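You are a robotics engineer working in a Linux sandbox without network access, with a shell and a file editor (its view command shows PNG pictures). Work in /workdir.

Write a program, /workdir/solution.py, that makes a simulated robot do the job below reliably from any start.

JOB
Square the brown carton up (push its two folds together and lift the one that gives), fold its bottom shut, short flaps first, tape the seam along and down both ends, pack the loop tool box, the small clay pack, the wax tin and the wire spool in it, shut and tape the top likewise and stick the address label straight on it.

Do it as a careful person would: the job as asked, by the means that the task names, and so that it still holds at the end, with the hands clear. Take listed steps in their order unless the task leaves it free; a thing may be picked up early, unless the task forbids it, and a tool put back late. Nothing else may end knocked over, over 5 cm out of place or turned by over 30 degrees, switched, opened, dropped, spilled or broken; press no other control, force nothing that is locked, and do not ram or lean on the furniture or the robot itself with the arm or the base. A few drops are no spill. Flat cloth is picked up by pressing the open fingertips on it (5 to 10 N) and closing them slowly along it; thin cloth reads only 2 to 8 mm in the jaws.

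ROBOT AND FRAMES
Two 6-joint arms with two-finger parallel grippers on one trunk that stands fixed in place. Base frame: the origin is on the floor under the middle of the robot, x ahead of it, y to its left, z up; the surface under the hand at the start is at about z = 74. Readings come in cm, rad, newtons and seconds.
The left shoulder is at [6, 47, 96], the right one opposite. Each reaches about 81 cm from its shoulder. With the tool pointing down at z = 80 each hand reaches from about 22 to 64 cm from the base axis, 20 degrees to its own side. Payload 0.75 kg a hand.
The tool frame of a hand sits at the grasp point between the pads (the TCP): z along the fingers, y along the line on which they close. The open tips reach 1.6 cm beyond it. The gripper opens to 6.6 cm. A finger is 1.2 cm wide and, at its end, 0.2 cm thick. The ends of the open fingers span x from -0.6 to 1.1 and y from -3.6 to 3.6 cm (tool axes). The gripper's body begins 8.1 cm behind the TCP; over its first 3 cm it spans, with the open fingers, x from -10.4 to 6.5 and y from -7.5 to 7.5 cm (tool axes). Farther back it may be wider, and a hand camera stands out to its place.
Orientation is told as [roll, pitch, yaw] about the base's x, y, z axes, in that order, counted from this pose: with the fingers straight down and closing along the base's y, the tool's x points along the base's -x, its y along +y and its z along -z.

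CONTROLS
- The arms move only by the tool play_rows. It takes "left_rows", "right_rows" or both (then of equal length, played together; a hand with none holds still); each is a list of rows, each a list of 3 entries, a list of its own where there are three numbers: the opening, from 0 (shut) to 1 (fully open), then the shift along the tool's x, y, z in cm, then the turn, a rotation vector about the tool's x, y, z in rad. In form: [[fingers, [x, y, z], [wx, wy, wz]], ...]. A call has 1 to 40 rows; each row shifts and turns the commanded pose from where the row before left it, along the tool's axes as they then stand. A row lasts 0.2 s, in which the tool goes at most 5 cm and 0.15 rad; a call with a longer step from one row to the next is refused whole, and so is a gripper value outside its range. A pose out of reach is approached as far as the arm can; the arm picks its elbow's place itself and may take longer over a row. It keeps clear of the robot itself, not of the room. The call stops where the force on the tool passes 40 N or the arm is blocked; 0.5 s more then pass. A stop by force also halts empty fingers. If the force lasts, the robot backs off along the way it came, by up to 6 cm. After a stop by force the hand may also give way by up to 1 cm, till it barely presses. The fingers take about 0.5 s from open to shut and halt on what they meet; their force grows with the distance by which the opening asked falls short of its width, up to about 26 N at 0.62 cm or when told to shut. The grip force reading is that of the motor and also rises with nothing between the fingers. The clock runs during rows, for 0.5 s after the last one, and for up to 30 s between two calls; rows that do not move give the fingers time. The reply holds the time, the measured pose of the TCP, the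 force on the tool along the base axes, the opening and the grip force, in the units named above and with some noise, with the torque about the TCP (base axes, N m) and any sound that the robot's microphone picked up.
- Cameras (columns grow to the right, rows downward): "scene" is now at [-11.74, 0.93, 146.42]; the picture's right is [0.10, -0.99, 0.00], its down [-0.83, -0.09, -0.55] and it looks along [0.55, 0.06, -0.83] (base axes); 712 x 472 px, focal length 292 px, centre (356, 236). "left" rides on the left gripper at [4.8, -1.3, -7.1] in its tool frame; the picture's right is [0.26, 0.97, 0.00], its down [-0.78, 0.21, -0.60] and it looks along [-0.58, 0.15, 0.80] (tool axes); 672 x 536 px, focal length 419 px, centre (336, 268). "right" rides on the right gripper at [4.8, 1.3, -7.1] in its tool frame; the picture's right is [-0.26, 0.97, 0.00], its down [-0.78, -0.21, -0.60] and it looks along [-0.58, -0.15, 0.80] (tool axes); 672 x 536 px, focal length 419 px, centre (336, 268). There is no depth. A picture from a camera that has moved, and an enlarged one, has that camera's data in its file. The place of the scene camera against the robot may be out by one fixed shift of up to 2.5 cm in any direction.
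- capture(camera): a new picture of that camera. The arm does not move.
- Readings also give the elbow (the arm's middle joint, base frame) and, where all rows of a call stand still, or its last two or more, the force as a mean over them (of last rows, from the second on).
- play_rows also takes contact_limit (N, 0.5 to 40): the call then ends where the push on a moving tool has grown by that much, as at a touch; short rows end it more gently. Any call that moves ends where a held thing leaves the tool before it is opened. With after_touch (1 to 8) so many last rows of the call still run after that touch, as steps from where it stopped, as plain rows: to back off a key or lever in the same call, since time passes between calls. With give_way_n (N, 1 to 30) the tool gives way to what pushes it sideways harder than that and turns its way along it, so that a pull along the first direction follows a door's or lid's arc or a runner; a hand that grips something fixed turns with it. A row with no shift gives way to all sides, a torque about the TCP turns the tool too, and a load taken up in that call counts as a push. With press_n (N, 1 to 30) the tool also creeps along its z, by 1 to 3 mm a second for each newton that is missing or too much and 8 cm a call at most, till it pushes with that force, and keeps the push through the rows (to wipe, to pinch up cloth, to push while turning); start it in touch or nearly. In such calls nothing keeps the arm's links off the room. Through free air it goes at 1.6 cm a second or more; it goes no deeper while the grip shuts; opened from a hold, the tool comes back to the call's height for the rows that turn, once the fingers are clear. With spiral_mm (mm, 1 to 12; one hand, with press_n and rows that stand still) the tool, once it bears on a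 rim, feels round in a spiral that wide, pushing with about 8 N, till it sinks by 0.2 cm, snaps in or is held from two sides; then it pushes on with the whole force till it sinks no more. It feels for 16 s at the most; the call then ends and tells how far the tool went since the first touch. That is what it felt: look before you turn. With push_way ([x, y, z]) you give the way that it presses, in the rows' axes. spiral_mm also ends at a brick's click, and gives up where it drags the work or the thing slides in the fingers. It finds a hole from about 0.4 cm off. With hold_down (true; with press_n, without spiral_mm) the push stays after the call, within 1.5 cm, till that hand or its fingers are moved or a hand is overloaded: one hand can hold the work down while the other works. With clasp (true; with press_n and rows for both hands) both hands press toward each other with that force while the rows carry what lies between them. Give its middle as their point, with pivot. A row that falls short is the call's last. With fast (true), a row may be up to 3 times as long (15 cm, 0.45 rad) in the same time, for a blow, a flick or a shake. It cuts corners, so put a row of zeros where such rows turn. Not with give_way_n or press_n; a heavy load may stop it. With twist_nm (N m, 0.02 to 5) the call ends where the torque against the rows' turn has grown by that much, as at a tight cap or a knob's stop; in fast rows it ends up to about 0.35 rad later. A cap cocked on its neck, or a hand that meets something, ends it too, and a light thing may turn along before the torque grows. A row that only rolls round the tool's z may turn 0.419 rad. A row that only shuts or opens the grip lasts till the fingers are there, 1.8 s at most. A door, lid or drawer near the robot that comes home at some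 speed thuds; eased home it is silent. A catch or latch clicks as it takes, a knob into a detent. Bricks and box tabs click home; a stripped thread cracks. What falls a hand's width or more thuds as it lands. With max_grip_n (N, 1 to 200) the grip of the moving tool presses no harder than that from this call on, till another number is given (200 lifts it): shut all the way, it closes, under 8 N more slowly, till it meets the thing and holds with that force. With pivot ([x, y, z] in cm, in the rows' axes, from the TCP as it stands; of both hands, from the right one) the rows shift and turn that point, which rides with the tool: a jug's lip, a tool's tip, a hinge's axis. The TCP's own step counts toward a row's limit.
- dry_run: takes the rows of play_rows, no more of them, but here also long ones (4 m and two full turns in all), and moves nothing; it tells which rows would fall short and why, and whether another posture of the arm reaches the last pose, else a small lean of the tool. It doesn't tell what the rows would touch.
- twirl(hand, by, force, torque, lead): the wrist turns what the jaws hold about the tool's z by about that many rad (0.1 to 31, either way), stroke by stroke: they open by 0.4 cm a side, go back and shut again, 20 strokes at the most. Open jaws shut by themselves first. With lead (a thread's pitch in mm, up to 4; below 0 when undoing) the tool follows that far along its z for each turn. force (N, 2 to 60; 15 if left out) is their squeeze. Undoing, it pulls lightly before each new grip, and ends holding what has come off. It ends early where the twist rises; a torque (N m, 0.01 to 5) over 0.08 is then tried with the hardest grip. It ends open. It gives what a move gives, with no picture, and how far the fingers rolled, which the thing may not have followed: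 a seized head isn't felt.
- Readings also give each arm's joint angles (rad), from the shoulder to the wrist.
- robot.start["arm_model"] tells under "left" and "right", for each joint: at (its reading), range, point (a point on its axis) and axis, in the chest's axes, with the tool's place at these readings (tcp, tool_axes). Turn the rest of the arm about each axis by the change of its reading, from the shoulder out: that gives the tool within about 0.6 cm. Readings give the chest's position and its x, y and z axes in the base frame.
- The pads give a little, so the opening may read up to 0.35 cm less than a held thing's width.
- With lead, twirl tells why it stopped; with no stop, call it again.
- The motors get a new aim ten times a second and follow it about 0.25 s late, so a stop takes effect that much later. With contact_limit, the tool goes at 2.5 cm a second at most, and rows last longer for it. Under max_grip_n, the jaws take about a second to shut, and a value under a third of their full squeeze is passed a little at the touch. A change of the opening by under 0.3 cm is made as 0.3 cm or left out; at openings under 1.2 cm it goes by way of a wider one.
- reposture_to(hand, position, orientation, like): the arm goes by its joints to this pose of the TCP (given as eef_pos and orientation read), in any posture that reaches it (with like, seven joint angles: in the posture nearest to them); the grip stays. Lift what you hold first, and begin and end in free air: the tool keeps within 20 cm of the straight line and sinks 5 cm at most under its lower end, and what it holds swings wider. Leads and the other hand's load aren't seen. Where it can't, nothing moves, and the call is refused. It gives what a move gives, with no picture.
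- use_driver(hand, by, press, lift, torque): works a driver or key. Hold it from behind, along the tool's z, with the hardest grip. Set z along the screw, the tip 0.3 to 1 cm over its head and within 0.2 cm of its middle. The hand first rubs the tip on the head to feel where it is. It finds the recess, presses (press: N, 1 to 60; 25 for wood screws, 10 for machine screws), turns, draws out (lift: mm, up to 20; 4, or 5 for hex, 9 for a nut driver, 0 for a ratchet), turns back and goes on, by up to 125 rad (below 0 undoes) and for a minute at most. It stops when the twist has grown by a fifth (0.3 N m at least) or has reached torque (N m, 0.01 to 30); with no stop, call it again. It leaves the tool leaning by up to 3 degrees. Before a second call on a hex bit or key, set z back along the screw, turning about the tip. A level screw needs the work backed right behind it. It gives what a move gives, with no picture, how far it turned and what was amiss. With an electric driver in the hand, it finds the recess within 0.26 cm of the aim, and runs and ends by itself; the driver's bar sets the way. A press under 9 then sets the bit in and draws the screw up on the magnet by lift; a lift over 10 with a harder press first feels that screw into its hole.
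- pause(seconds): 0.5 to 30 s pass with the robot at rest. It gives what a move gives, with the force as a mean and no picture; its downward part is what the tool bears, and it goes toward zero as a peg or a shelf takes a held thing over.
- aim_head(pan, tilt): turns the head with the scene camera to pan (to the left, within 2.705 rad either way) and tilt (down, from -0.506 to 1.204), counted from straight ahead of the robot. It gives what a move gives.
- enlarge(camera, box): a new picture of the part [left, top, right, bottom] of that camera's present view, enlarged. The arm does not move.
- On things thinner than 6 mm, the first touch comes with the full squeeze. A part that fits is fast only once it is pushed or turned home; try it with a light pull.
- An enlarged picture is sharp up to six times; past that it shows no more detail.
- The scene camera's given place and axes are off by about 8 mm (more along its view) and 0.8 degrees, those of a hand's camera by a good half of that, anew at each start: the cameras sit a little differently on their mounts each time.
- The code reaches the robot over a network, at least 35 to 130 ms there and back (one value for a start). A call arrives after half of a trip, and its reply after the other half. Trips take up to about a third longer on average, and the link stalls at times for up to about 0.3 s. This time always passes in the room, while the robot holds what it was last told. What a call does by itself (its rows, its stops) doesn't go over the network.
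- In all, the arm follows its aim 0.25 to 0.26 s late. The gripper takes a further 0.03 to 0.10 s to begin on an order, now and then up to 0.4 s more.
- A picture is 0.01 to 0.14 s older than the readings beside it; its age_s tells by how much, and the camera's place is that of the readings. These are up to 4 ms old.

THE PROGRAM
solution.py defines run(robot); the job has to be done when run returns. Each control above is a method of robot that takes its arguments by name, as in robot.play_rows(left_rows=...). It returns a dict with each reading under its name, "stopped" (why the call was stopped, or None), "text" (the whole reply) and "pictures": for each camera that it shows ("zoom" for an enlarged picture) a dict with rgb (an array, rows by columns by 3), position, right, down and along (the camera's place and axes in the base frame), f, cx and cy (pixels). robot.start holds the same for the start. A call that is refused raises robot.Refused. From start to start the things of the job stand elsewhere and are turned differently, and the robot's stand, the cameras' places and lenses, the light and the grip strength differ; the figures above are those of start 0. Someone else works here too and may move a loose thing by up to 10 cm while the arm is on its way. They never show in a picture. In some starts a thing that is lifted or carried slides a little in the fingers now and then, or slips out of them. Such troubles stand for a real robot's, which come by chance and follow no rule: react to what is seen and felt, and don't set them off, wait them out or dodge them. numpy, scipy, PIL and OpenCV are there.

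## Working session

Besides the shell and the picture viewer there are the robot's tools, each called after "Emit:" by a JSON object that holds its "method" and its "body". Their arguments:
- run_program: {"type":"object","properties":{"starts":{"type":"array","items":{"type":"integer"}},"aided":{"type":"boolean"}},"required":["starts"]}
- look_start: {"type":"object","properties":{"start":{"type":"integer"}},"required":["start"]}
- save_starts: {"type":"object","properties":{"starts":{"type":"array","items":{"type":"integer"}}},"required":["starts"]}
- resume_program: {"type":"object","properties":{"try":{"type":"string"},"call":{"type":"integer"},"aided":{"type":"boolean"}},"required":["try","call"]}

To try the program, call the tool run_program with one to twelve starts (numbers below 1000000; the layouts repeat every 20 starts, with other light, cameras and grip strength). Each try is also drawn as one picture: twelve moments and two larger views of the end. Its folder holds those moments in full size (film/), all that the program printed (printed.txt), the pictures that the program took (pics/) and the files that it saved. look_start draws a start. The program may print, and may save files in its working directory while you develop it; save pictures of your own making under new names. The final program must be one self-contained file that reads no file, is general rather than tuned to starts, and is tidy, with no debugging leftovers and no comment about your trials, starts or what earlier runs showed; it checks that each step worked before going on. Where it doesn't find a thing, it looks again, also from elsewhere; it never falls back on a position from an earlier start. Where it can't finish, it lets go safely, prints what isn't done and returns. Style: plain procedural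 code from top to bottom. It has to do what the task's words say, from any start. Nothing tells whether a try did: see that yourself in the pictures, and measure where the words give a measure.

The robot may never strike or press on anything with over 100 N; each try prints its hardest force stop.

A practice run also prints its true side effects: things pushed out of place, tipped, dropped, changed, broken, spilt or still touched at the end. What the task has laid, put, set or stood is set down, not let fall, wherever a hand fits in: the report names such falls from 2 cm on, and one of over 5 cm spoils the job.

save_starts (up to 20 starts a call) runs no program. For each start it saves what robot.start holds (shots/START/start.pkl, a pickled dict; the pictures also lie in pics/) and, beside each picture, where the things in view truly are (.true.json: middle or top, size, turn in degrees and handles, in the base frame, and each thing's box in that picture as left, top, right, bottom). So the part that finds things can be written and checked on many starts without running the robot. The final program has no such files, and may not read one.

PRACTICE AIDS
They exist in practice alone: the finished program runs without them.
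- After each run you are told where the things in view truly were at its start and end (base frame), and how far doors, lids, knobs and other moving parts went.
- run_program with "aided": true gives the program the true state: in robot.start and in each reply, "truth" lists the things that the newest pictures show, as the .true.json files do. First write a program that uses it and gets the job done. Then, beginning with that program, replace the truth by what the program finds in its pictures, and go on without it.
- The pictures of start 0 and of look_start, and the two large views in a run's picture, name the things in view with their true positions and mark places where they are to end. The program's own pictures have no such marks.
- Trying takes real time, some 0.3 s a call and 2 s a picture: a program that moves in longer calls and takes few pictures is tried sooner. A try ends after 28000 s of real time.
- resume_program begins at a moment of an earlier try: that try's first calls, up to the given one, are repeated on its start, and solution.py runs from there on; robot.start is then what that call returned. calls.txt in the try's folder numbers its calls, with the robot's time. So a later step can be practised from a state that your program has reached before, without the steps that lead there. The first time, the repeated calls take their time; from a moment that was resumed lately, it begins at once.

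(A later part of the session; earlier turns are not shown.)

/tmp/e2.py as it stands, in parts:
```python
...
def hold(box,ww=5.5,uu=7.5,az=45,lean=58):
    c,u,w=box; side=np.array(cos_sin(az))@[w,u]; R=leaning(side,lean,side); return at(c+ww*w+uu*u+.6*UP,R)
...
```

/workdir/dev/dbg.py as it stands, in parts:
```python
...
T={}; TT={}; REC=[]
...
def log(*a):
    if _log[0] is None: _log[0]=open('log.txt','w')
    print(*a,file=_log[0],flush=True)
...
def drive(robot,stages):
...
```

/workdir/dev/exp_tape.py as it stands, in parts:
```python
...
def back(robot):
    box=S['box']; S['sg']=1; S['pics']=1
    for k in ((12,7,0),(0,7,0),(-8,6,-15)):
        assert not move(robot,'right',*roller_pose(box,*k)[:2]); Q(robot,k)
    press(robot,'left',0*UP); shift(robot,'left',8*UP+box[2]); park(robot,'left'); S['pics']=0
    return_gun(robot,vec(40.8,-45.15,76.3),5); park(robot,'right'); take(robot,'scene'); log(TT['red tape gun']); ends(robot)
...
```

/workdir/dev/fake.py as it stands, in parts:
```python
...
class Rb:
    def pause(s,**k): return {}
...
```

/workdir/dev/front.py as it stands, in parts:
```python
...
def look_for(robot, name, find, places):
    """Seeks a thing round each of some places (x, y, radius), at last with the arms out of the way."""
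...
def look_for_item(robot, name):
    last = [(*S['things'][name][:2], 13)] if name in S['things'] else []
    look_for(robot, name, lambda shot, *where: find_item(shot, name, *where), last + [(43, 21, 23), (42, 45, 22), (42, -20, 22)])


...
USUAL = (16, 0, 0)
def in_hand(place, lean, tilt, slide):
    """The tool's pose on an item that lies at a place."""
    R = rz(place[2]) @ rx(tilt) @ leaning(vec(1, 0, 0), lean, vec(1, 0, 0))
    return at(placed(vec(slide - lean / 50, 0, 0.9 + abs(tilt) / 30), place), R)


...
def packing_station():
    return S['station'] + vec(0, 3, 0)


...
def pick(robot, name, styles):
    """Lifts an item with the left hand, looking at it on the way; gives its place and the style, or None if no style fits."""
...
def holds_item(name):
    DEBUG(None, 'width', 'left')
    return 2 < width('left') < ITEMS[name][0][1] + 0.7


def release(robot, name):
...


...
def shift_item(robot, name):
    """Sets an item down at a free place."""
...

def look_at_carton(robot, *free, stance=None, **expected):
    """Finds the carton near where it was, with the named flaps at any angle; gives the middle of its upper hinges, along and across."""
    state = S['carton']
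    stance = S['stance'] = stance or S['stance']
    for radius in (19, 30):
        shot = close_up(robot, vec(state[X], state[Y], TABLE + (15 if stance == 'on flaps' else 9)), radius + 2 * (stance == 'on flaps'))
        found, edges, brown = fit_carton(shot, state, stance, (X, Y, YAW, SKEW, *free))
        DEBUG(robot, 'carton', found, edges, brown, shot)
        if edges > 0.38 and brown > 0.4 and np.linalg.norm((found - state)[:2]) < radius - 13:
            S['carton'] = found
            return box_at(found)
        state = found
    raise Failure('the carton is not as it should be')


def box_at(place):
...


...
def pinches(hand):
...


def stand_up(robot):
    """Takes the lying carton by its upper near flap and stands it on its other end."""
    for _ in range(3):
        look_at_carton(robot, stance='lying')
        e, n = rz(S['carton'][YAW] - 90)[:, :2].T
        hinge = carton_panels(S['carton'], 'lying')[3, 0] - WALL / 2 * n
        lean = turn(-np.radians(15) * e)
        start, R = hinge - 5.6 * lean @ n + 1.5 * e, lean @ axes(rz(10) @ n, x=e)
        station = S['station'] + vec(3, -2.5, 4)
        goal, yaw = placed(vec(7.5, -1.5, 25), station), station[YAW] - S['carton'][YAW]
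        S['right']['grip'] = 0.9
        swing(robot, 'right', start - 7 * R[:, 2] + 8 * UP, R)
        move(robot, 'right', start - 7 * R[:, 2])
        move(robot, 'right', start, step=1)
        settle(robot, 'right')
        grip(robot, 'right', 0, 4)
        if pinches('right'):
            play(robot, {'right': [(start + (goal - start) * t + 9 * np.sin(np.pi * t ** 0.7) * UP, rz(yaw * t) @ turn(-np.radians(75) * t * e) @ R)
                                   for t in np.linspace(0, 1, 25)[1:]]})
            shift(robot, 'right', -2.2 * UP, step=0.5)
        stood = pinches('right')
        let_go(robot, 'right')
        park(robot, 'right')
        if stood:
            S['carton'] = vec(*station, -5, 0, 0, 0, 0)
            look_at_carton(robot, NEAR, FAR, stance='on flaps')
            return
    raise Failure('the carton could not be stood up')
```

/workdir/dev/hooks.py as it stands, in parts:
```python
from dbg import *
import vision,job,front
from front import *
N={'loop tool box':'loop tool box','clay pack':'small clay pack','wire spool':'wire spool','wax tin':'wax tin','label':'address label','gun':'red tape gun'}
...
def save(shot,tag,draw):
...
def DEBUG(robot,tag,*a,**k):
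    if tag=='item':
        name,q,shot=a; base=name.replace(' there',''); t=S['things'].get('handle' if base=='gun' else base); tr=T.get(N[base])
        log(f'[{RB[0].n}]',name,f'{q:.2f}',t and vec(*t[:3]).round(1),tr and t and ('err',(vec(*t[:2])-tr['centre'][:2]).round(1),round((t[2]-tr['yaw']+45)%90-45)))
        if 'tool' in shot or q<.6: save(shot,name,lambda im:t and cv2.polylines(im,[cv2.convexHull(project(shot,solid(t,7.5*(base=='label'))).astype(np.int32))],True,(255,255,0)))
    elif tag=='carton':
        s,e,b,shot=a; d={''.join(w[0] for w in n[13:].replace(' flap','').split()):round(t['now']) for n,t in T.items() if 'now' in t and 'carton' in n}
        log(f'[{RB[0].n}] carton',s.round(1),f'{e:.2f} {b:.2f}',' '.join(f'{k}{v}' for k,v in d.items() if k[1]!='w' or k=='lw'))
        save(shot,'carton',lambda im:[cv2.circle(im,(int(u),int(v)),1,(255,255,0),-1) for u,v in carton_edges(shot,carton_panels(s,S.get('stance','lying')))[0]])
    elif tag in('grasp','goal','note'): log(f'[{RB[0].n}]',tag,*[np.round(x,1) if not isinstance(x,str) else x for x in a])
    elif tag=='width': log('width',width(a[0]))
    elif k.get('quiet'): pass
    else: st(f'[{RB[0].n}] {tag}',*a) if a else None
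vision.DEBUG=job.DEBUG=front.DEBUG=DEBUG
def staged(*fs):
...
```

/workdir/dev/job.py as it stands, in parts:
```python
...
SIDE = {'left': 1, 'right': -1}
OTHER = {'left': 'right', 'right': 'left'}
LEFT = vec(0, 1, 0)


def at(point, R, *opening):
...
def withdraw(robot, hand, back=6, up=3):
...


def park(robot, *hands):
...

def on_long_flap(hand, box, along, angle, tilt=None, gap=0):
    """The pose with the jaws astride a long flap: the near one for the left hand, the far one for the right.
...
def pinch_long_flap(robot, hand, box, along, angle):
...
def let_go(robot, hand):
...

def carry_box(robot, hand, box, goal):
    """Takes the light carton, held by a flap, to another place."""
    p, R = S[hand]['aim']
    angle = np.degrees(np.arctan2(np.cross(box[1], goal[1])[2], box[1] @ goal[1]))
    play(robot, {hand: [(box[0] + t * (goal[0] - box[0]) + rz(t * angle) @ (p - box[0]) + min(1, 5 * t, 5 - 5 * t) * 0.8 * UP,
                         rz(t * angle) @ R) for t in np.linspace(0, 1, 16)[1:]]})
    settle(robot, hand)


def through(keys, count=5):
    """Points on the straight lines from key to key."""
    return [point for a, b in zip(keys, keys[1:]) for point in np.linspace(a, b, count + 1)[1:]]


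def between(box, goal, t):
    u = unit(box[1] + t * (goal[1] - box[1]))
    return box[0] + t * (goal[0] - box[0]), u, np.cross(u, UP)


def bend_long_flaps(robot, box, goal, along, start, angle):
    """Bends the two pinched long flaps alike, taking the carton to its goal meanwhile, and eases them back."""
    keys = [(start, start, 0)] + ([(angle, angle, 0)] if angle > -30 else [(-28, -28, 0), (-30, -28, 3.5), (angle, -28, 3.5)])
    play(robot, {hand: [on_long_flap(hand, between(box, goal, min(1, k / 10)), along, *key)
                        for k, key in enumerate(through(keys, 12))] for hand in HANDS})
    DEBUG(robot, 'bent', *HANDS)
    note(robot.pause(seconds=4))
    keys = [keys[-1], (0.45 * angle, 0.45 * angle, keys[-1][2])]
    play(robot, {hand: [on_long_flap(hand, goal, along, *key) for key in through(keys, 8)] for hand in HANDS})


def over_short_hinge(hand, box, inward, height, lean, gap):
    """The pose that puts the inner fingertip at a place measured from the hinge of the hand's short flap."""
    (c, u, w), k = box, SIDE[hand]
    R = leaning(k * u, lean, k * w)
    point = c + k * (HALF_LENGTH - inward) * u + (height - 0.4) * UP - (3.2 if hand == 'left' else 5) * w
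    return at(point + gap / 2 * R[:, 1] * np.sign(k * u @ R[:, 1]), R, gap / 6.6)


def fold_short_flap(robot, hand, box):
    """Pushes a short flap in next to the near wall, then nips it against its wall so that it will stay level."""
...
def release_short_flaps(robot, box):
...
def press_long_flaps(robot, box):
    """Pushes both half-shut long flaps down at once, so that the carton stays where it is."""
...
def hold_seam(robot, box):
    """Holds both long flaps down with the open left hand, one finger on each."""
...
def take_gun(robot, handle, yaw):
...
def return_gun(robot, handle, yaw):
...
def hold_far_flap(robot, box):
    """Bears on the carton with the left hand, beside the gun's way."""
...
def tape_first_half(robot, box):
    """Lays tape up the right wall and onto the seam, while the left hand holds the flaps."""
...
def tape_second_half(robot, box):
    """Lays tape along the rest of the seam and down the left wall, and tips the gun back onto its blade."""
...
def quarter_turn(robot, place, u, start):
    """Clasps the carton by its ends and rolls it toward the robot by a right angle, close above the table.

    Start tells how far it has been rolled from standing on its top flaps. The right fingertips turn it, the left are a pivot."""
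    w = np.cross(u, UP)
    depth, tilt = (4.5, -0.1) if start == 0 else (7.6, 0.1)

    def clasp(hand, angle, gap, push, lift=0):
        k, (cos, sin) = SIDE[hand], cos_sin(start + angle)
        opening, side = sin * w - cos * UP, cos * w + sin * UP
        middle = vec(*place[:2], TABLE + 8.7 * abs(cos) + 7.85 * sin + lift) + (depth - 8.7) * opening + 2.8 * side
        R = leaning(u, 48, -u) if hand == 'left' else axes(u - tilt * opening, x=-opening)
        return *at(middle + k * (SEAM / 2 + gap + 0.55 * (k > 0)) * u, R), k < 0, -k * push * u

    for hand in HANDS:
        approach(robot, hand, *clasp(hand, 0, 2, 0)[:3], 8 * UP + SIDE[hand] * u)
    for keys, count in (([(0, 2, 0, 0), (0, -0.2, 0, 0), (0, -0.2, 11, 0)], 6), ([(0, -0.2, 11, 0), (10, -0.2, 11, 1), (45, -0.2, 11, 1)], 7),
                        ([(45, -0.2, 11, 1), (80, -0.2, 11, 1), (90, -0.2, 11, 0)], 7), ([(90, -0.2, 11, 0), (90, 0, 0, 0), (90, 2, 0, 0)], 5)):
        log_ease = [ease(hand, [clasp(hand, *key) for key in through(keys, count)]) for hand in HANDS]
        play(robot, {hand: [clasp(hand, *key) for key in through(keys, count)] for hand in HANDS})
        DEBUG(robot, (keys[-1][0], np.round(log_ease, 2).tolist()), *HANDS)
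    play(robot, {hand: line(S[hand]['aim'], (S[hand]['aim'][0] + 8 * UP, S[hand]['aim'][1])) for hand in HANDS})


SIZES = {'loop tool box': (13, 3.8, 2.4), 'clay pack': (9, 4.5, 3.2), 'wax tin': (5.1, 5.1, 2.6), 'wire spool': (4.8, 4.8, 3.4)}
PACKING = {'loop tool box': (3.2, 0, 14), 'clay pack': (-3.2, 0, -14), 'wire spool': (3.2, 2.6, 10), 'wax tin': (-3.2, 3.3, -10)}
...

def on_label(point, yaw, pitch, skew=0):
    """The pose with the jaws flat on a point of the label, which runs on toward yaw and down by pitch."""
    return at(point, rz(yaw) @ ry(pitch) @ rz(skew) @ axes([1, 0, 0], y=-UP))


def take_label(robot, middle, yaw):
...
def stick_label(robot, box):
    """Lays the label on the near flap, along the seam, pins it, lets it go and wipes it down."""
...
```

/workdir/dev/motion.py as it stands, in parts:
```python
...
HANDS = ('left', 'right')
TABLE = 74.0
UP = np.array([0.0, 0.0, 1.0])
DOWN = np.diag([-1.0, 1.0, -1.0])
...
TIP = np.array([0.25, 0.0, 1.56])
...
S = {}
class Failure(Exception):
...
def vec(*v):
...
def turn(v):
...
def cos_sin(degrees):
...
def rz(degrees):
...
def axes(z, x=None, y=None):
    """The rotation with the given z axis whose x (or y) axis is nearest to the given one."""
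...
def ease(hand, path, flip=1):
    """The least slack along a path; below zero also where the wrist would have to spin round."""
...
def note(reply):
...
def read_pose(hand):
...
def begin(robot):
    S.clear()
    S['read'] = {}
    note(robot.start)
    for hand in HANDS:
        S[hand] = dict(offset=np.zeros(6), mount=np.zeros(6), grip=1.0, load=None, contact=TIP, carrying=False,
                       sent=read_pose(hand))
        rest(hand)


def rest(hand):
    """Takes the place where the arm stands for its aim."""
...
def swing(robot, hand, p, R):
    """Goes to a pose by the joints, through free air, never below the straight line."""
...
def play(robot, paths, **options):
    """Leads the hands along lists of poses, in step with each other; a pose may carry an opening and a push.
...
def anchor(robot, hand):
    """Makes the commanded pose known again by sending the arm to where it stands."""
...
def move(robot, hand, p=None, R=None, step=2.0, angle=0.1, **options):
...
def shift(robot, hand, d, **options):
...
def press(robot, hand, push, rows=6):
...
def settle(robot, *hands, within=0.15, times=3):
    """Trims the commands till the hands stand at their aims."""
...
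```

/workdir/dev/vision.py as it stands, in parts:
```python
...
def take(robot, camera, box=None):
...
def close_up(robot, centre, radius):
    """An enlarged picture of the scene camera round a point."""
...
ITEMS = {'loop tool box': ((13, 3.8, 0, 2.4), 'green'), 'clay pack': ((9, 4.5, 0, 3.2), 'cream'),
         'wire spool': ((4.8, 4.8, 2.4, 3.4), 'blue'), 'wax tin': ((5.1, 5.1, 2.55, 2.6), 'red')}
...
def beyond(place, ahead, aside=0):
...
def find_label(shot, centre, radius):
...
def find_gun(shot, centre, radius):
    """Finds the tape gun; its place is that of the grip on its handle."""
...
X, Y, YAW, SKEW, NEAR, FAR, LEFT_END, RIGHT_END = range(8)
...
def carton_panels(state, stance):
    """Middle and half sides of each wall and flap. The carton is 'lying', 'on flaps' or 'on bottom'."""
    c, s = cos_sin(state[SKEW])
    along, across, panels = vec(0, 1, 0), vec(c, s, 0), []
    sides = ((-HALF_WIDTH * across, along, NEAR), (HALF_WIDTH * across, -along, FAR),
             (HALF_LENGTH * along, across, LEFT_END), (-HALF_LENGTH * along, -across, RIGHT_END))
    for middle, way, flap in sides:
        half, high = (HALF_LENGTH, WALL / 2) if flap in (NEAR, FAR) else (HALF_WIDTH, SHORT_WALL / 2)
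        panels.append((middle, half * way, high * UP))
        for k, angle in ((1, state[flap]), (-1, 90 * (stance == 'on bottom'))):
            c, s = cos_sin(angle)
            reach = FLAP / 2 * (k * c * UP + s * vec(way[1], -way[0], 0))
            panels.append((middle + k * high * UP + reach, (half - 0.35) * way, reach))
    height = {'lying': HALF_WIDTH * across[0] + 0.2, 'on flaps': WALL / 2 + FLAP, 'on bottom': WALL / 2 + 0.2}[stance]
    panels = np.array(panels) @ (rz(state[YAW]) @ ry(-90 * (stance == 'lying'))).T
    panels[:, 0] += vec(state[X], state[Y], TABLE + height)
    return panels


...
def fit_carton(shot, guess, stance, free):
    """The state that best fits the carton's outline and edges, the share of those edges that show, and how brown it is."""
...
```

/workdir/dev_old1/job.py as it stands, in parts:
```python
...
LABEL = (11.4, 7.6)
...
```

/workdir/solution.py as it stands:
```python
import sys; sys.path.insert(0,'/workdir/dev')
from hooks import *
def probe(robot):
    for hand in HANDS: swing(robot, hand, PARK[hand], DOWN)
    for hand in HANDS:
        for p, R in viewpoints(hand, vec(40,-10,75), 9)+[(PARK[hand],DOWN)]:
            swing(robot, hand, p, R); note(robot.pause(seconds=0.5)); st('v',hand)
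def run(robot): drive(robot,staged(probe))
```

```bash
cd /workdir && sed -n 1,19p runs/092_start6/solution.py | cut -c1-260; sed -n 44,140p runs/092_start6/solution.py | cut -c1-300; grep -n "def in_hand" -A8 dev_old1/job.py
```

```text
import sys; sys.path.insert(0,'/workdir/dev')
from dbg import *
import job; from job import *
G=vec(1.0,.3,0); V=vec(34,-7,84)
def DEBUG(robot,tag,*hands,quiet=False):
    if quiet:
        c,u,w=S['true']; p,R=pose('right'); O=c-11.35*u+.2*UP; r=p+R@rz(-pried()*S.get('sg',1))@ROLLER-O
        take(robot,'scene'); g=TT['red tape gun']; C,Hd=np.array(g['centre'])+G,np.array(g['handles'][0])+G
        d=R.T@(Hd-C); ang=np.degrees(np.arctan2(d[1],d[0])-np.arctan2(-1.85,9.29)); tl=np.degrees(np.arcsin(-d[2]/9.29)); Rg=R@ry(tl)@rz(ang); t=C+Rg@vec(-14.03,-5.0,0)-O
        log(np.round(tag,1) if not isinstance(tag,str) else tag,'at',vec(r@u,r@w,r[2]).round(1),'true',vec(t@u,t@w,t[2]).round(1),'lean',round(np.degrees(np.arctan2(Rg[:,0]@u,Rg[2,0]))),'pry',round(-ang),round(pried()),'tl',round(tl,1),'w:C,H,p',vec((C-O)@w,(H
    if hands: st(tag,*hands)
    if S.get('pics'): snap(robot,str(tag).replace(' ',''),V,19)
    if S.get('pics'): angles(tag)
job.DEBUG=DEBUG
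def hinge(name): t=TT['brown carton '+name]; return np.array(t['pivot'])+G
def frame(robot,end='bottom'):
    take(robot,'scene')
    b,f=hinge(f'back {end} flap'),hinge(f'front {end} flap'); ax=np.array(TT[f'brown carton back {end} flap']['axis'])
    u=unit(ax*[1,1,0]*np.sign(ax[1])); w=np.cross(u,UP); c=min(b,f,key=lambda p:p@w)+7.65*w; c[2]=91.2 if end=='bottom' else 84.1; log('frame',c,np.degrees(np.arctan2(-u[0],u[1]))); return c,u,w
    take_gun(robot,vec(40.8,-45.15,76.3),5); box=S['box']=frame(robot); S['pics']=1
    move(robot,'right',*roller_pose(box,-2,-5.5,-32,-90)[:2]); settle(robot,'right'); DEBUG(robot,'ready','right'); log(S['right']['trim'])
P=14
def Q(robot,tag): DEBUG(robot,tag,quiet=True); DEBUG(robot,tag)
def tape1(robot):
    S['pics']=0
    S['drift']=np.zeros(3); S['right']['trim']*=0; S['handle']=width('right'); box=S['box']
    roll(robot,box,[(-2,-5.5,-32,-90,0),(-1,-4.5,-32,-90,0),(-.3,-4.5,-32,-90,0)])
    roll_on(robot,box,through([(-.3,-4.5,-32,-90,0,0),(0,-4.2,-32,-90,6,7)],4)+through([(0,-4.2,-32,-90,6,7),(0,0,-32,-90,6,15)],9)+through([(0,0,-32,-90,6,15),(0,3,-32,-90,3,15)],5)); Q(robot,'wall')
    roll(robot,box,[(0,1.5,-32,0,0),(1.5,1.5,-20,0,0),(1.5,0,-15,0,P),(4,0,5,0,P),(9,0,10,0,P)])
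def side(robot):
    assert abs(TT['brown carton inside']['top'][1]+10.2)<1
    box=S['box']; press(robot,'left',0*UP); shift(robot,'left',9*UP+5*box[1]); hold_far_flap(robot,box); DEBUG(robot,'side','left')
def tape2(robot):
    box=S['box']; L=46
    roll(robot,box,[(9,0,10,0,P),(20,0,15,0,P),(SEAM-.3,0,22,0,P),(SEAM+.3,0,40,45,5),(SEAM,-.5,L,90,2)]); S['sg']=-1
    roll_on(robot,box,through([(SEAM,-.5,L,90,2,pried()),(SEAM,-1,L,90,5,-5)],4)+through([(SEAM,-1,L,90,5,-5),(SEAM,-5.5,L,90,5,-13)],10)); Q(robot,'wall')
def cut(robot):
    S['pics']=1
    box=S['box']
    keys=[(SEAM,-5.5,46,90,5,-13),(SEAM,-5.5,35,90,5,-13),(SEAM,-5.5,25,90,5,-13),(SEAM+1.5,-5,15,90,0,-6),(SEAM+2.5,-3,5,90,0,0),(SEAM+3,2,0,90,0,0),(SEAM+3,7,0,90,0,0)]
    for a,b in zip(keys,keys[1:]):
        roll_on(robot,box,through([a,b],5)); Q(robot,b[:3])
def view(robot,hand,P,sight,d,tag):
    best=None
    for a in range(0,360,15):
        R=axes(sight,x=[.3,1,.1])@rz(a)@FACING[hand].T; p=P-unit(sight)*d-R@LENS[hand]; s=slack(ik(hand,p,R))-.3*abs(ik(hand,p,R)[3])+.02*p[2]
        if best is None or s>best[0]: best=(s,p,R)
    swing(robot,hand,*best[1:]); robot.pause(seconds=.5); snap(robot,tag,cam=hand); park(robot,hand)
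def ends(robot,end='bottom'):
    c,u,w=frame(robot,end)
    view(robot,'right',c-11*u-2*UP,u-.8*UP+.2*w,28,'rend'); view(robot,'left',c+11*u-2*UP,-u-.8*UP+.2*w,28,'lend')
def back(robot):
    box=S['box']; S['sg']=1; S['pics']=1
    for k in ((12,7,0),(0,7,0),(-8,6,-15)):
        assert not move(robot,'right',*roller_pose(box,*k)[:2]); Q(robot,k)
    press(robot,'left',0*UP); shift(robot,'left',8*UP+box[2]); park(robot,'left'); S['pics']=0
    return_gun(robot,vec(40.8,-45.15,76.3),5); park(robot,'right'); take(robot,'scene'); log(TT['red tape gun']); ends(robot)
def flip(robot):
    S['pics']=1; c,u,w=frame(robot)
    quarter_turn(robot,c,u,0); quarter_turn(robot,c,u,90); park(robot,*HANDS); DEBUG(robot,'up'); log(frame(robot,'top')); log([(k[13:],t.get('pivot')) for k,t in T.items() if 'pivot' in t])
def top(robot):
    take(robot,'scene'); t=TT['brown carton']; u=rz(t['yaw']+90)@LEFT; w=np.cross(u,UP); c=np.array(t['centre'])+G-7.65*w; c[2]=83.8; log('top',c,t['yaw']+90); return c,u,w
def flare2(robot):
    box=top(robot); S['pics']=0; u=rz(11)@LEFT; goal=vec(33.5,-6.5,83.8),u,np.cross(u,UP)
    for h in HANDS: pinch_long_flap(robot,h,box,4.5,0)
    S['pics']=1; bend_long_flaps(robot,box,goal,4.5,0,-55)
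    for h in HANDS: let_go(robot,h)
    park(robot,*HANDS); DEBUG(robot,'flared')
NAMES={'loop tool box':'loop tool box','clay pack':'small clay pack','wire spool':'wire spool','wax tin':'wax tin'}
def pack(robot):
    for name in PACKING:
        box=top(robot); pl={n:vec(*(np.array(TT[k]['centre'])+G)[:2],TT[k]['yaw']) for n,k in NAMES.items()}
        obs=[(*pl[n],SIZES[n][0]/2,SIZES[n][1]/2,0,74+SIZES[n][2]) for n in pl if n!=name]+[(42,47.8,0,5.7,5.7,5.7,84.6),(*box[0][:2],101,11.5,11,0,91.5),(57,20.4,7,6,6,0,81.6)]
        S['pics']=0; pick(robot,'left',name,pl[name],obs); S['pics']=1; put_in(robot,name,box); park(robot,'left'); DEBUG(robot,'in'); log([(n,T[k]['centre'],T[k]['yaw']) for n,k in NAMES.items() if k in T])
def now(robot,*names): take(robot,'scene'); return [TT[f'brown carton {k} flap']['now'] for k in names]
def shorts2(robot):
    S['pics']=0; box=top(robot); pinch_long_flap(robot,'left',box,4.5,-19); fold_short_flap(robot,'right',box); S['pics']=1; DEBUG(robot,'r'); S['pics']=0
    let_go(robot,'left'); box=top(robot); fold_short_flap(robot,'left',box); release_short_flaps(robot,box); S['pics']=1; DEBUG(robot,'rest')
def bend2(robot):
    assert min(now(robot,'left top','right top'))>80
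    box=top(robot); S['pics']=0
    for h in HANDS: pinch_long_flap(robot,h,box,6.5,-20)
    bend_long_flaps(robot,box,station(83.8),6.5,-20,50)
    for h in HANDS: let_go(robot,h)
    S['pics']=1; DEBUG(robot,'rest')
def longs2(robot):
    assert min(now(robot,'front top','back top'))>10
    S['pics']=0; press_long_flaps(robot,top(robot)); park(robot,'right'); S['pics']=1; DEBUG(robot,'pressed'); hold_seam(robot,top(robot)); DEBUG(robot,'held','left')
def gun2(robot):
    assert min(now(robot,'front top','back top'))>85
    S['pics']=0; take(robot,'scene'); g=TT['red tape gun']; take_gun(robot,np.array(g['centre'])+G+rz(g['yaw'])@vec(-3.77,-1.83,-.6),g['yaw']); S['box']=top(robot)
def tape3(robot):
    S['sg']=1; c,u,w=S['box']; S['true']=c-.25*u-.03*w,u,w; box=S['box']=S['true']; S['pics']=0; tape_first_half(robot,box); S['pics']=0
    press(robot,'left',0*UP); shift(robot,'left',9*UP+5*box[1]); hold_far_flap(robot,box)
def tape4(robot):
    box=S['box']; tape_second_half(robot,box); S['pics']=1; DEBUG(robot,'cut'); S['pics']=0
    press(robot,'left',0*UP); shift(robot,'left',8*UP+box[2]); park(robot,'left')
    return_gun(robot,vec(40.8,-45.15,76.3),5); park(robot,'right'); c,u,w=top(robot); log(TT['red tape gun'])
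    view(robot,'left',c+11*u-2*UP,-u-.8*UP+.2*w,28,'lend')
def LDEBUG(robot,tag,*hands):
    st(tag,*hands); snap(robot,f'{tag}s',vec(31,-10,85),9); t=T.get('address label'); c,u,w=S['box']; log(t and [((np.array(t['centre'])+G-c)@np.c_[u,w,UP]).round(1)]+[t[k] for k in ('yaw','tilt','foot_top_z')])
def label1(robot):
    take(robot,'scene'); t=TT['address label']; job.DEBUG=LDEBUG
    take_label(robot,np.array(t['centre'])+G,t['yaw']+90)
def label2(robot):
    job.DEBUG=LDEBUG; c,u,w=top(robot); S['box']=c-.25*u,u,w; stick_label(robot,S['box']); park(robot,'right'); LDEBUG(robot,'end')
def label3(robot):
    job.DEBUG=LDEBUG; rub_label(robot,S['box'])
def run(robot): drive(robot,[stand,place,flare,shortr,shortl,bend,longs,gun,tape1,side,tape2,cut,back,flip,flare2,pack,shorts2,bend2,longs2,gun2,tape3,tape4,label1,label2])
307:def in_hand(name):
308-    """The tool's pose on a thing, in the frame of the middle of its underside."""
309-    R = leaning(vec(1, 0, 0), 16, vec(1, 0, 0))
310-    return at(vec(-0.3, 0, 0.9), R)
311-
312-
313-def best_grasp(hand, name, place, obstacles):
314-    length, wide, _ = SIZES[name]
315-    opening, (offset, facing), choices = min(1, (wide + 2) / 6.6), in_hand(name), []
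```

```bash
cd /workdir; cat dev/fake.py | head -50
```

```text
import sys; sys.path.insert(0,'/workdir/dev')
import motion,job,numpy as np
from job import *
np.set_printoptions(precision=2,suppress=True,linewidth=200)
W={}
def why(q):
    o={f'lo{i}':q[i]-Q_LOW[i] for i in range(6)}|{f'hi{i}':Q_HIGH[i]-q[i] for i in range(6)}|{'reach':q[2]-.45,'sing':abs(q[4])-.15,'bent':2-q[4]}
    k=min(o,key=o.get); return o[k],k
def fplay(robot,paths,**o):
    for h,path in paths.items():
        for pt in path:
            a=S[h]; a.update(zip(('aim','grip','push'),(pt[:2],*pt[2:]))); q=ik(h,*pt[:2],np.sign(a['q'][4])); s=why(q)
            if np.abs(q-a['q']).max()>1: s=min(s,(-1,'spin'))
            a['q']=q; W[h]=min(W.get(h,(9,'')),s)
def fswing(robot,h,p,R): S[h].update(aim=(p,R),q=ik(h,p,R,np.sign(S[h]['q'][4]))); fplay(robot,{h:[(p,R)]})
def frebend(robot,h,p,R,f): S[h].update(aim=(p,R),q=ik(h,p,R,f))
class Rb:
    def pause(s,**k): return {}
for m in (motion,job):
    m.play=fplay; m.swing=fswing; m.rebend=frebend; m.settle=lambda *a,**k:None; m.pose=lambda h:S[h]['aim']; m.width=lambda h:2.2
def reset():
    S.clear(); S['read']={}
    for h in HANDS: S[h]=dict(aim=(PARK[h],DOWN),q=ik(h,PARK[h],DOWN),grip=1,push=np.zeros(3),trim=0)
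def trial(f):
    reset(); W.clear(); f(Rb()); return min((v[0],h[0]+v[1]) for h,v in W.items())
def box(x,y,t,z): u=rz(t)@LEFT; return vec(x,y,z),u,np.cross(u,UP)
def steps(x,y,t):
    out={}
    for z in (91.2,83.8):
        b=box(x,y,t,z); e='B' if z>90 else 'T'
        def flare(r):
            for h in HANDS: pinch_long_flap(r,h,b,4.5,0)
            bend_long_flaps(r,b,b,4.5,0,-28)
        def shorts(r):
            for h in HANDS: fold_short_flap(r,h,b)
        def bend(r):
            for h in HANDS: pinch_long_flap(r,h,b,6.5,-15)
            bend_long_flaps(r,b,b,6.5,-15,50)
        def t1(r): fswing(r,'right',*roller_pose(b,-2,-5.5,-32,-90)[:2]); tape_first_half(r,b)
        def t2(r): S.update(drift=np.zeros(3),handle=2.2); fswing(r,'right',*roller_pose(b,9,0,10)[:2]); tape_second_half(r,b)
        for n,f in dict(flare=flare,shorts=shorts,bend=bend,press=lambda r:press_long_flaps(r,b),seam=lambda r:hold_seam(r,b),far=lambda r:hold_far_flap(r,b),t1=t1,t2=t2).items(): out[e+n]=trial(f)
    out['flip']=trial(lambda r:(quarter_turn(r,b[0],b[1],0),quarter_turn(r,b[0],b[1],90)))
    def lab(r): frebend(r,'left',PARK['left'],DOWN,-1); stick_label(r,b)
    out['label']=trial(lab)
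    return out
if __name__=='__main__':
    for st in eval(sys.argv[1]): print(st,' '.join(f'{k}:{v[1]}{v[0]:.2f}' for k,v in steps(*st).items() if v[0]<.1))
```

```bash
cd /workdir && python3 - <<'E'
import re
def sub(f,a,b):
    s=open(f).read(); assert s.count(a)==1,(f,a,s.count(a)); open(f,'w').write(s.replace(a,b))
sub('dev/motion.py',"""contact=TIP, carrying=False,
                       sent=read_pose(hand))
        rest(hand)
""","""contact=TIP, carrying=False)
        anchor(robot, hand)
""")
sub('dev/motion.py',"""    S['read'] = {}
    note(robot.start)""","""    S.update(read={}, rips=0)
    note(robot.start)""")
sub('dev/front.py',"""        move(robot, 'right', start - 7 * R[:, 2])
        move(robot, 'right', start, step=1)
""","""        move(robot, 'right', start - 7 * R[:, 2] - 1.6 * UP)
        settle(robot, 'right')
        move(robot, 'right', start, step=1)
""")
sub('dev/front.py',"stance=None, **expected):","stance=None):")
sub('dev/front.py',"""            S['carton'] = found
            return box_at(found)""","""            S['carton'], S['things']['carton'] = found, (*found[:3], 23, 23, 0, 17.5)
            return box_at(found)""")
s=open('dev/job.py').read()
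a=s.index('def carry_box'); b=s.index('def through')
s=s[:a]+s[b:]
a=s.index('def bend_long_flaps'); b=s.index('def over_short_hinge')
s=s[:a]+'''def bend_long_flaps(robot, box, goal, along, angle):
    """Takes the carton to its goal by its two pinched long flaps, bends them alike and eases them back."""
    start = {hand: S['carton'][LONG_FLAP[hand]] for hand in HANDS}
    play(robot, {hand: [on_long_flap(hand, between(box, goal, t), along, start[hand]) for t in np.linspace(0, 1, 13)[1:]] for hand in HANDS})
    keys = [(angle, angle, 0)] if angle > -30 else [(-28, -28, 0), (-30, -28, 3.5), (angle, -28, 3.5)]
    play(robot, {hand: [on_long_flap(hand, goal, along, *key) for key in through([(start[hand], start[hand], 0)] + keys, 12)] for hand in HANDS})
    DEBUG(robot, 'bent', *HANDS)
    note(robot.pause(seconds=4))
    keys = [keys[-1], (0.45 * angle, 0.45 * angle, keys[-1][2])]
    play(robot, {hand: [on_long_flap(hand, goal, along, *key) for key in through(keys, 8)] for hand in HANDS})
    S['carton'][:LEFT_END] = *goal[0][:2], np.degrees(np.arctan2(goal[2][1], goal[2][0])), 0, 0.4 * angle, 0.4 * angle


'''+s[b:]
s=s.replace("return box[0] + t * (goal[0] - box[0]), u, np.cross(u, UP)","return box[0] + t * (goal[0] - box[0]) + min(1, 4 * t, 4 - 4 * t) * 0.7 * UP, u, np.cross(u, UP)")
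s=s.replace("LEFT = vec(0, 1, 0)\n","LEFT = vec(0, 1, 0)\nLONG_FLAP, SHORT_FLAP = {'left': NEAR, 'right': FAR}, {'left': LEFT_END, 'right': RIGHT_END}\n")
s=s.replace("OTHER = {'left': 'right', 'right': 'left'}\n","")
a=s.index('SIZES = {'); b=s.index('def on_label')
s=s[:a]+s[b:]
s=s.replace("""        log_ease = [ease(hand, [clasp(hand, *key) for key in through(keys, count)]) for hand in HANDS]
""","").replace("DEBUG(robot, (keys[-1][0], np.round(log_ease, 2).tolist()), *HANDS)","DEBUG(robot, keys[-1][0], *HANDS)")
open('dev/job.py','w').write(s)
sub('dev/hooks.py',"import vision,job,front\nfrom front import *","import vision,job,front,back\nfrom back import *")
sub('dev/hooks.py',"vision.DEBUG=job.DEBUG=front.DEBUG=DEBUG","vision.DEBUG=job.DEBUG=front.DEBUG=back.DEBUG=DEBUG")
E
cat > dev/back.py <<'E'
from front import *

ALL_FLAPS = (NEAR, FAR, LEFT_END, RIGHT_END)


# ---------------------------------------------------------------- shutting an end

def pinch_long_flaps(robot, along, *hands):
    for _ in range(3):
        park(robot, *hands)
        box = look_at_carton(robot, *ALL_FLAPS)
        for hand in hands:
            pinch_long_flap(robot, hand, box, along, S['carton'][LONG_FLAP[hand]])
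        if all([pinches(hand) for hand in hands]):
            return box
        for hand in hands:
            let_go(robot, hand)
    raise Failure('the long flaps could not be gripped')


def flare(robot, place, angle):
    """Brings the carton to a place and bends its long flaps outward; the left hand keeps its hold."""
    bend_long_flaps(robot, pinch_long_flaps(robot, 4.5, *HANDS), box_at(place), 4.5, angle)
    let_go(robot, 'right')


def fold_short_flaps(robot):
    for _ in range(3):
        if S['stance'] == 'on bottom' and S['carton'][[NEAR, FAR]].max() < -8:
            box = pinch_long_flaps(robot, 4.5, 'left')
        else:
            flare(robot, S['station'], -28)
            box = box_at(S['station'])
        fold_short_flap(robot, 'right', box)
        let_go(robot, 'left')
        S['carton'][RIGHT_END] = 140
        box = look_at_carton(robot)
        fold_short_flap(robot, 'left', box)
        release_short_flaps(robot, box)
        park(robot, *HANDS)
        S['carton'][LEFT_END:] = 85
        look_at_carton(robot, *ALL_FLAPS)
        if S['carton'][LEFT_END:].min() > 76:
            return
    raise Failure('the short flaps would not stay down')


def fold_long_flaps(robot):
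    """Shuts the long flaps and leaves the left hand holding them down."""
    for _ in range(3):
        if S['carton'][[NEAR, FAR]].min() < 14:
            bend_long_flaps(robot, pinch_long_flaps(robot, 6.5, *HANDS), box_at(S['station']), 6.5, 50)
            for hand in HANDS:
                let_go(robot, hand)
            park(robot, *HANDS)
        press_long_flaps(robot, look_at_carton(robot, NEAR, FAR))
        park(robot, *HANDS)
        S['carton'][[NEAR, FAR]] = 52
        box = look_at_carton(robot, NEAR, FAR)
        if S['carton'][[NEAR, FAR]].min() > 38:
            hold_seam(robot, box)
            DEBUG(robot, 'held', 'left')
            S['carton'][NEAR:] = 90
            look_at_carton(robot)
            return
    raise Failure('the long flaps would not shut')


# ---------------------------------------------------------------- taping

def gun_grip():
    return vec(*S['gun'][:2], TABLE + 2.3), S['gun'][2]


def fetch_gun(robot):
    for _ in range(5):
        known, (handle, yaw) = S['gun'], gun_grip()
        S['right']['grip'] = 0.8
        swing(robot, 'right', handle + 15 * UP - rz(yaw) @ vec(8, 0, 0), rz(yaw) @ DOWN)
        note(robot.pause(seconds=0.5))
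        if not find_gun(take(robot, 'right'), S['things']['roll'][:2], 12):
            park(robot, 'right')
            look_for(robot, 'tape gun', find_gun, [(*S['things']['roll'][:2], 14), (50, -45, 24)])
        elif np.linalg.norm((S['gun'] - known)[:2]) < 1.5:
            take_gun(robot, *gun_grip())
            DEBUG(robot, 'width', 'right')
            return
    raise Failure('the tape gun could not be picked up')


def tape_seam(robot):
    fetch_gun(robot)
    box = box_at(S['carton'])
    tape_first_half(robot, box)
    press(robot, 'left', 0 * UP)
    shift(robot, 'left', 9 * UP + 5 * box[1])
    hold_far_flap(robot, box)
    tape_second_half(robot, box)
    press(robot, 'left', 0 * UP)
    shift(robot, 'left', 8 * UP + box[2])
    park(robot, 'left')
    return_gun(robot, *gun_grip())
    park(robot, 'right')
    look_at_carton(robot, NEAR, FAR)


# ---------------------------------------------------------------- turning over and packing

def turn_over(robot):
    """Rolls the carton from its open flaps onto its side and on to its taped bottom."""
    for _ in range(5):
        lying = S['stance'] == 'lying'
        place = beyond(S['carton'], 3.9 * lying)
        quarter_turn(robot, place, rz(place[2]) @ LEFT, 90 * lying)
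        park(robot, *HANDS)
        shot, fits = close_up(robot, vec(*place[:2], TABLE + 9), 24), []
        for stance, ahead, flaps in (('on flaps', 0, 90), ('lying', -3.9, 90), ('on bottom', 0, 0)):
            state, edges, brown = fit_carton(shot, vec(*beyond(place, ahead), 0, *[flaps] * 4), stance, (X, Y, YAW))
            fits.append((edges + 0.3 * brown, stance, state))
            DEBUG(robot, 'note', stance, 100 * edges, 100 * brown)
        _, S['stance'], S['carton'] = max(fits, key=first)
        look_at_carton(robot)
        if S['stance'] == 'on bottom':
            return
    raise Failure('the carton could not be turned over')


PACKING = {'loop tool box': (3.2, 0, 14), 'clay pack': (-3.2, 0, -14), 'wire spool': (3.2, 2.6, 10), 'wax tin': (-3.2, 3.3, -10)}


def put_in(robot, name, box):
    """Sets a held item down in the middle of the carton, where the short flaps will not sweep; tells whether it got there."""
    (c, u, w), (aside, level, tilt), (offset, facing) = box, PACKING[name], in_hand(vec(0, 0, 0), *USUAL)

    def holding(along, height, share):
        R = turn(-np.radians(tilt * share) * u) @ axes(UP, x=u)
        floor = TABLE + 0.9 + level + share * ITEMS[name][0][1] / 2 * abs(cos_sin(tilt)[1])
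        return vec(*c[:2], floor + height * (17.5 - level)) + along * u + aside * share * w + R @ (offset - TABLE * UP), R @ facing

    shift(robot, 'left', 10 * UP)
    path = [holding(*key) for key in through([(20, 1, 0), (10, 1, 0), (3, 1, 0), (0.5, 0.6, 0.3), (0, 0.35, 0.9), (0, 0.12, 1)], 4)]
    if swing(robot, 'left', *holding(22, 1, 0)) or play(robot, {'left': path}):
        return False
    settle(robot, 'left')
    DEBUG(robot, 'over', 'left')
    move(robot, 'left', *holding(0, 0, 1), step=0.5)
    DEBUG(robot, 'down', 'left')
    held = holds_item(name)
    release(robot, name)
    withdraw(robot, 'left', 3, 0)
    play(robot, {'left': path[-6:3:-1]})
    DEBUG(robot, 'packed', name)
    return held


def pack(robot):
    flare(robot, packing_station(), -55)
    let_go(robot, 'left')
    for name in PACKING:
        for _ in range(4):
            park(robot, *HANDS)
            box = look_at_carton(robot, *ALL_FLAPS)
            look_for_item(robot, name)
            if pick(robot, name, [USUAL]) is None:
                shift_item(robot, name)
            elif put_in(robot, name, box):
                del S['things'][name]
                break
        else:
            raise Failure(f'the {name} could not be packed')


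# ---------------------------------------------------------------- the label

def label_carton(robot):
    box = look_at_carton(robot)
    look_for(robot, 'label', find_label, [(*S['things']['label'][:2], 12), (48, 20, 24)])
    x, y, yaw = S['things']['label'][:3]
    middle = vec(x, y, TABLE + LABEL[3])
    swing(robot, 'left', middle + 13 * UP - rz(yaw) @ vec(11, 0, 0), rz(yaw) @ DOWN)
    note(robot.pause(seconds=0.5))
    find_label(take(robot, 'left'), middle, 12)
    x, y, yaw = S['things']['label'][:3]
    take_label(robot, vec(x, y, TABLE + LABEL[3]), yaw)
    stick_label(robot, box)
    park(robot, *HANDS)
    look_at_carton(robot)
E
cat >> dev/hooks.py <<'E'
def shorts(r): fold_short_flaps(r)
def longs(r): fold_long_flaps(r)
def tape(r): tape_seam(r)
def shorts2(r): fold_short_flaps(r)
def longs2(r): fold_long_flaps(r)
def tape2(r): tape_seam(r)
ALL=[survey,plan_room,clear_room,square_up,stand_up,shorts,longs,tape,turn_over,pack,shorts2,longs2,tape2,label_carton]
E
python3 - <<'E'
s=open('/workdir/dev/hooks.py').read()
s=s.replace("    elif tag=='width':","    elif tag=='packed': sh=take(robot,'left'); save(sh,'packed',lambda im:0); log('packed',a[0],T.get(N[a[0]],{}).get('centre'))\n    elif tag=='width':")
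open('/workdir/dev/hooks.py','w').write(s)
E
cat > solution.py <<'E'
import sys; sys.path.insert(0,'/workdir/dev')
from hooks import *
def run(robot): drive(robot,staged(*ALL))
E
python3 -c "
import sys; sys.path.insert(0,'/workdir/dev'); import hooks"; grep -h "heard" runs/086_start6/log.txt | head -3
```

```text
  [590] TEXT ['heard: rip, rip']
  [594] TEXT ['heard: rip']
  [596] TEXT ['heard: rip']
```

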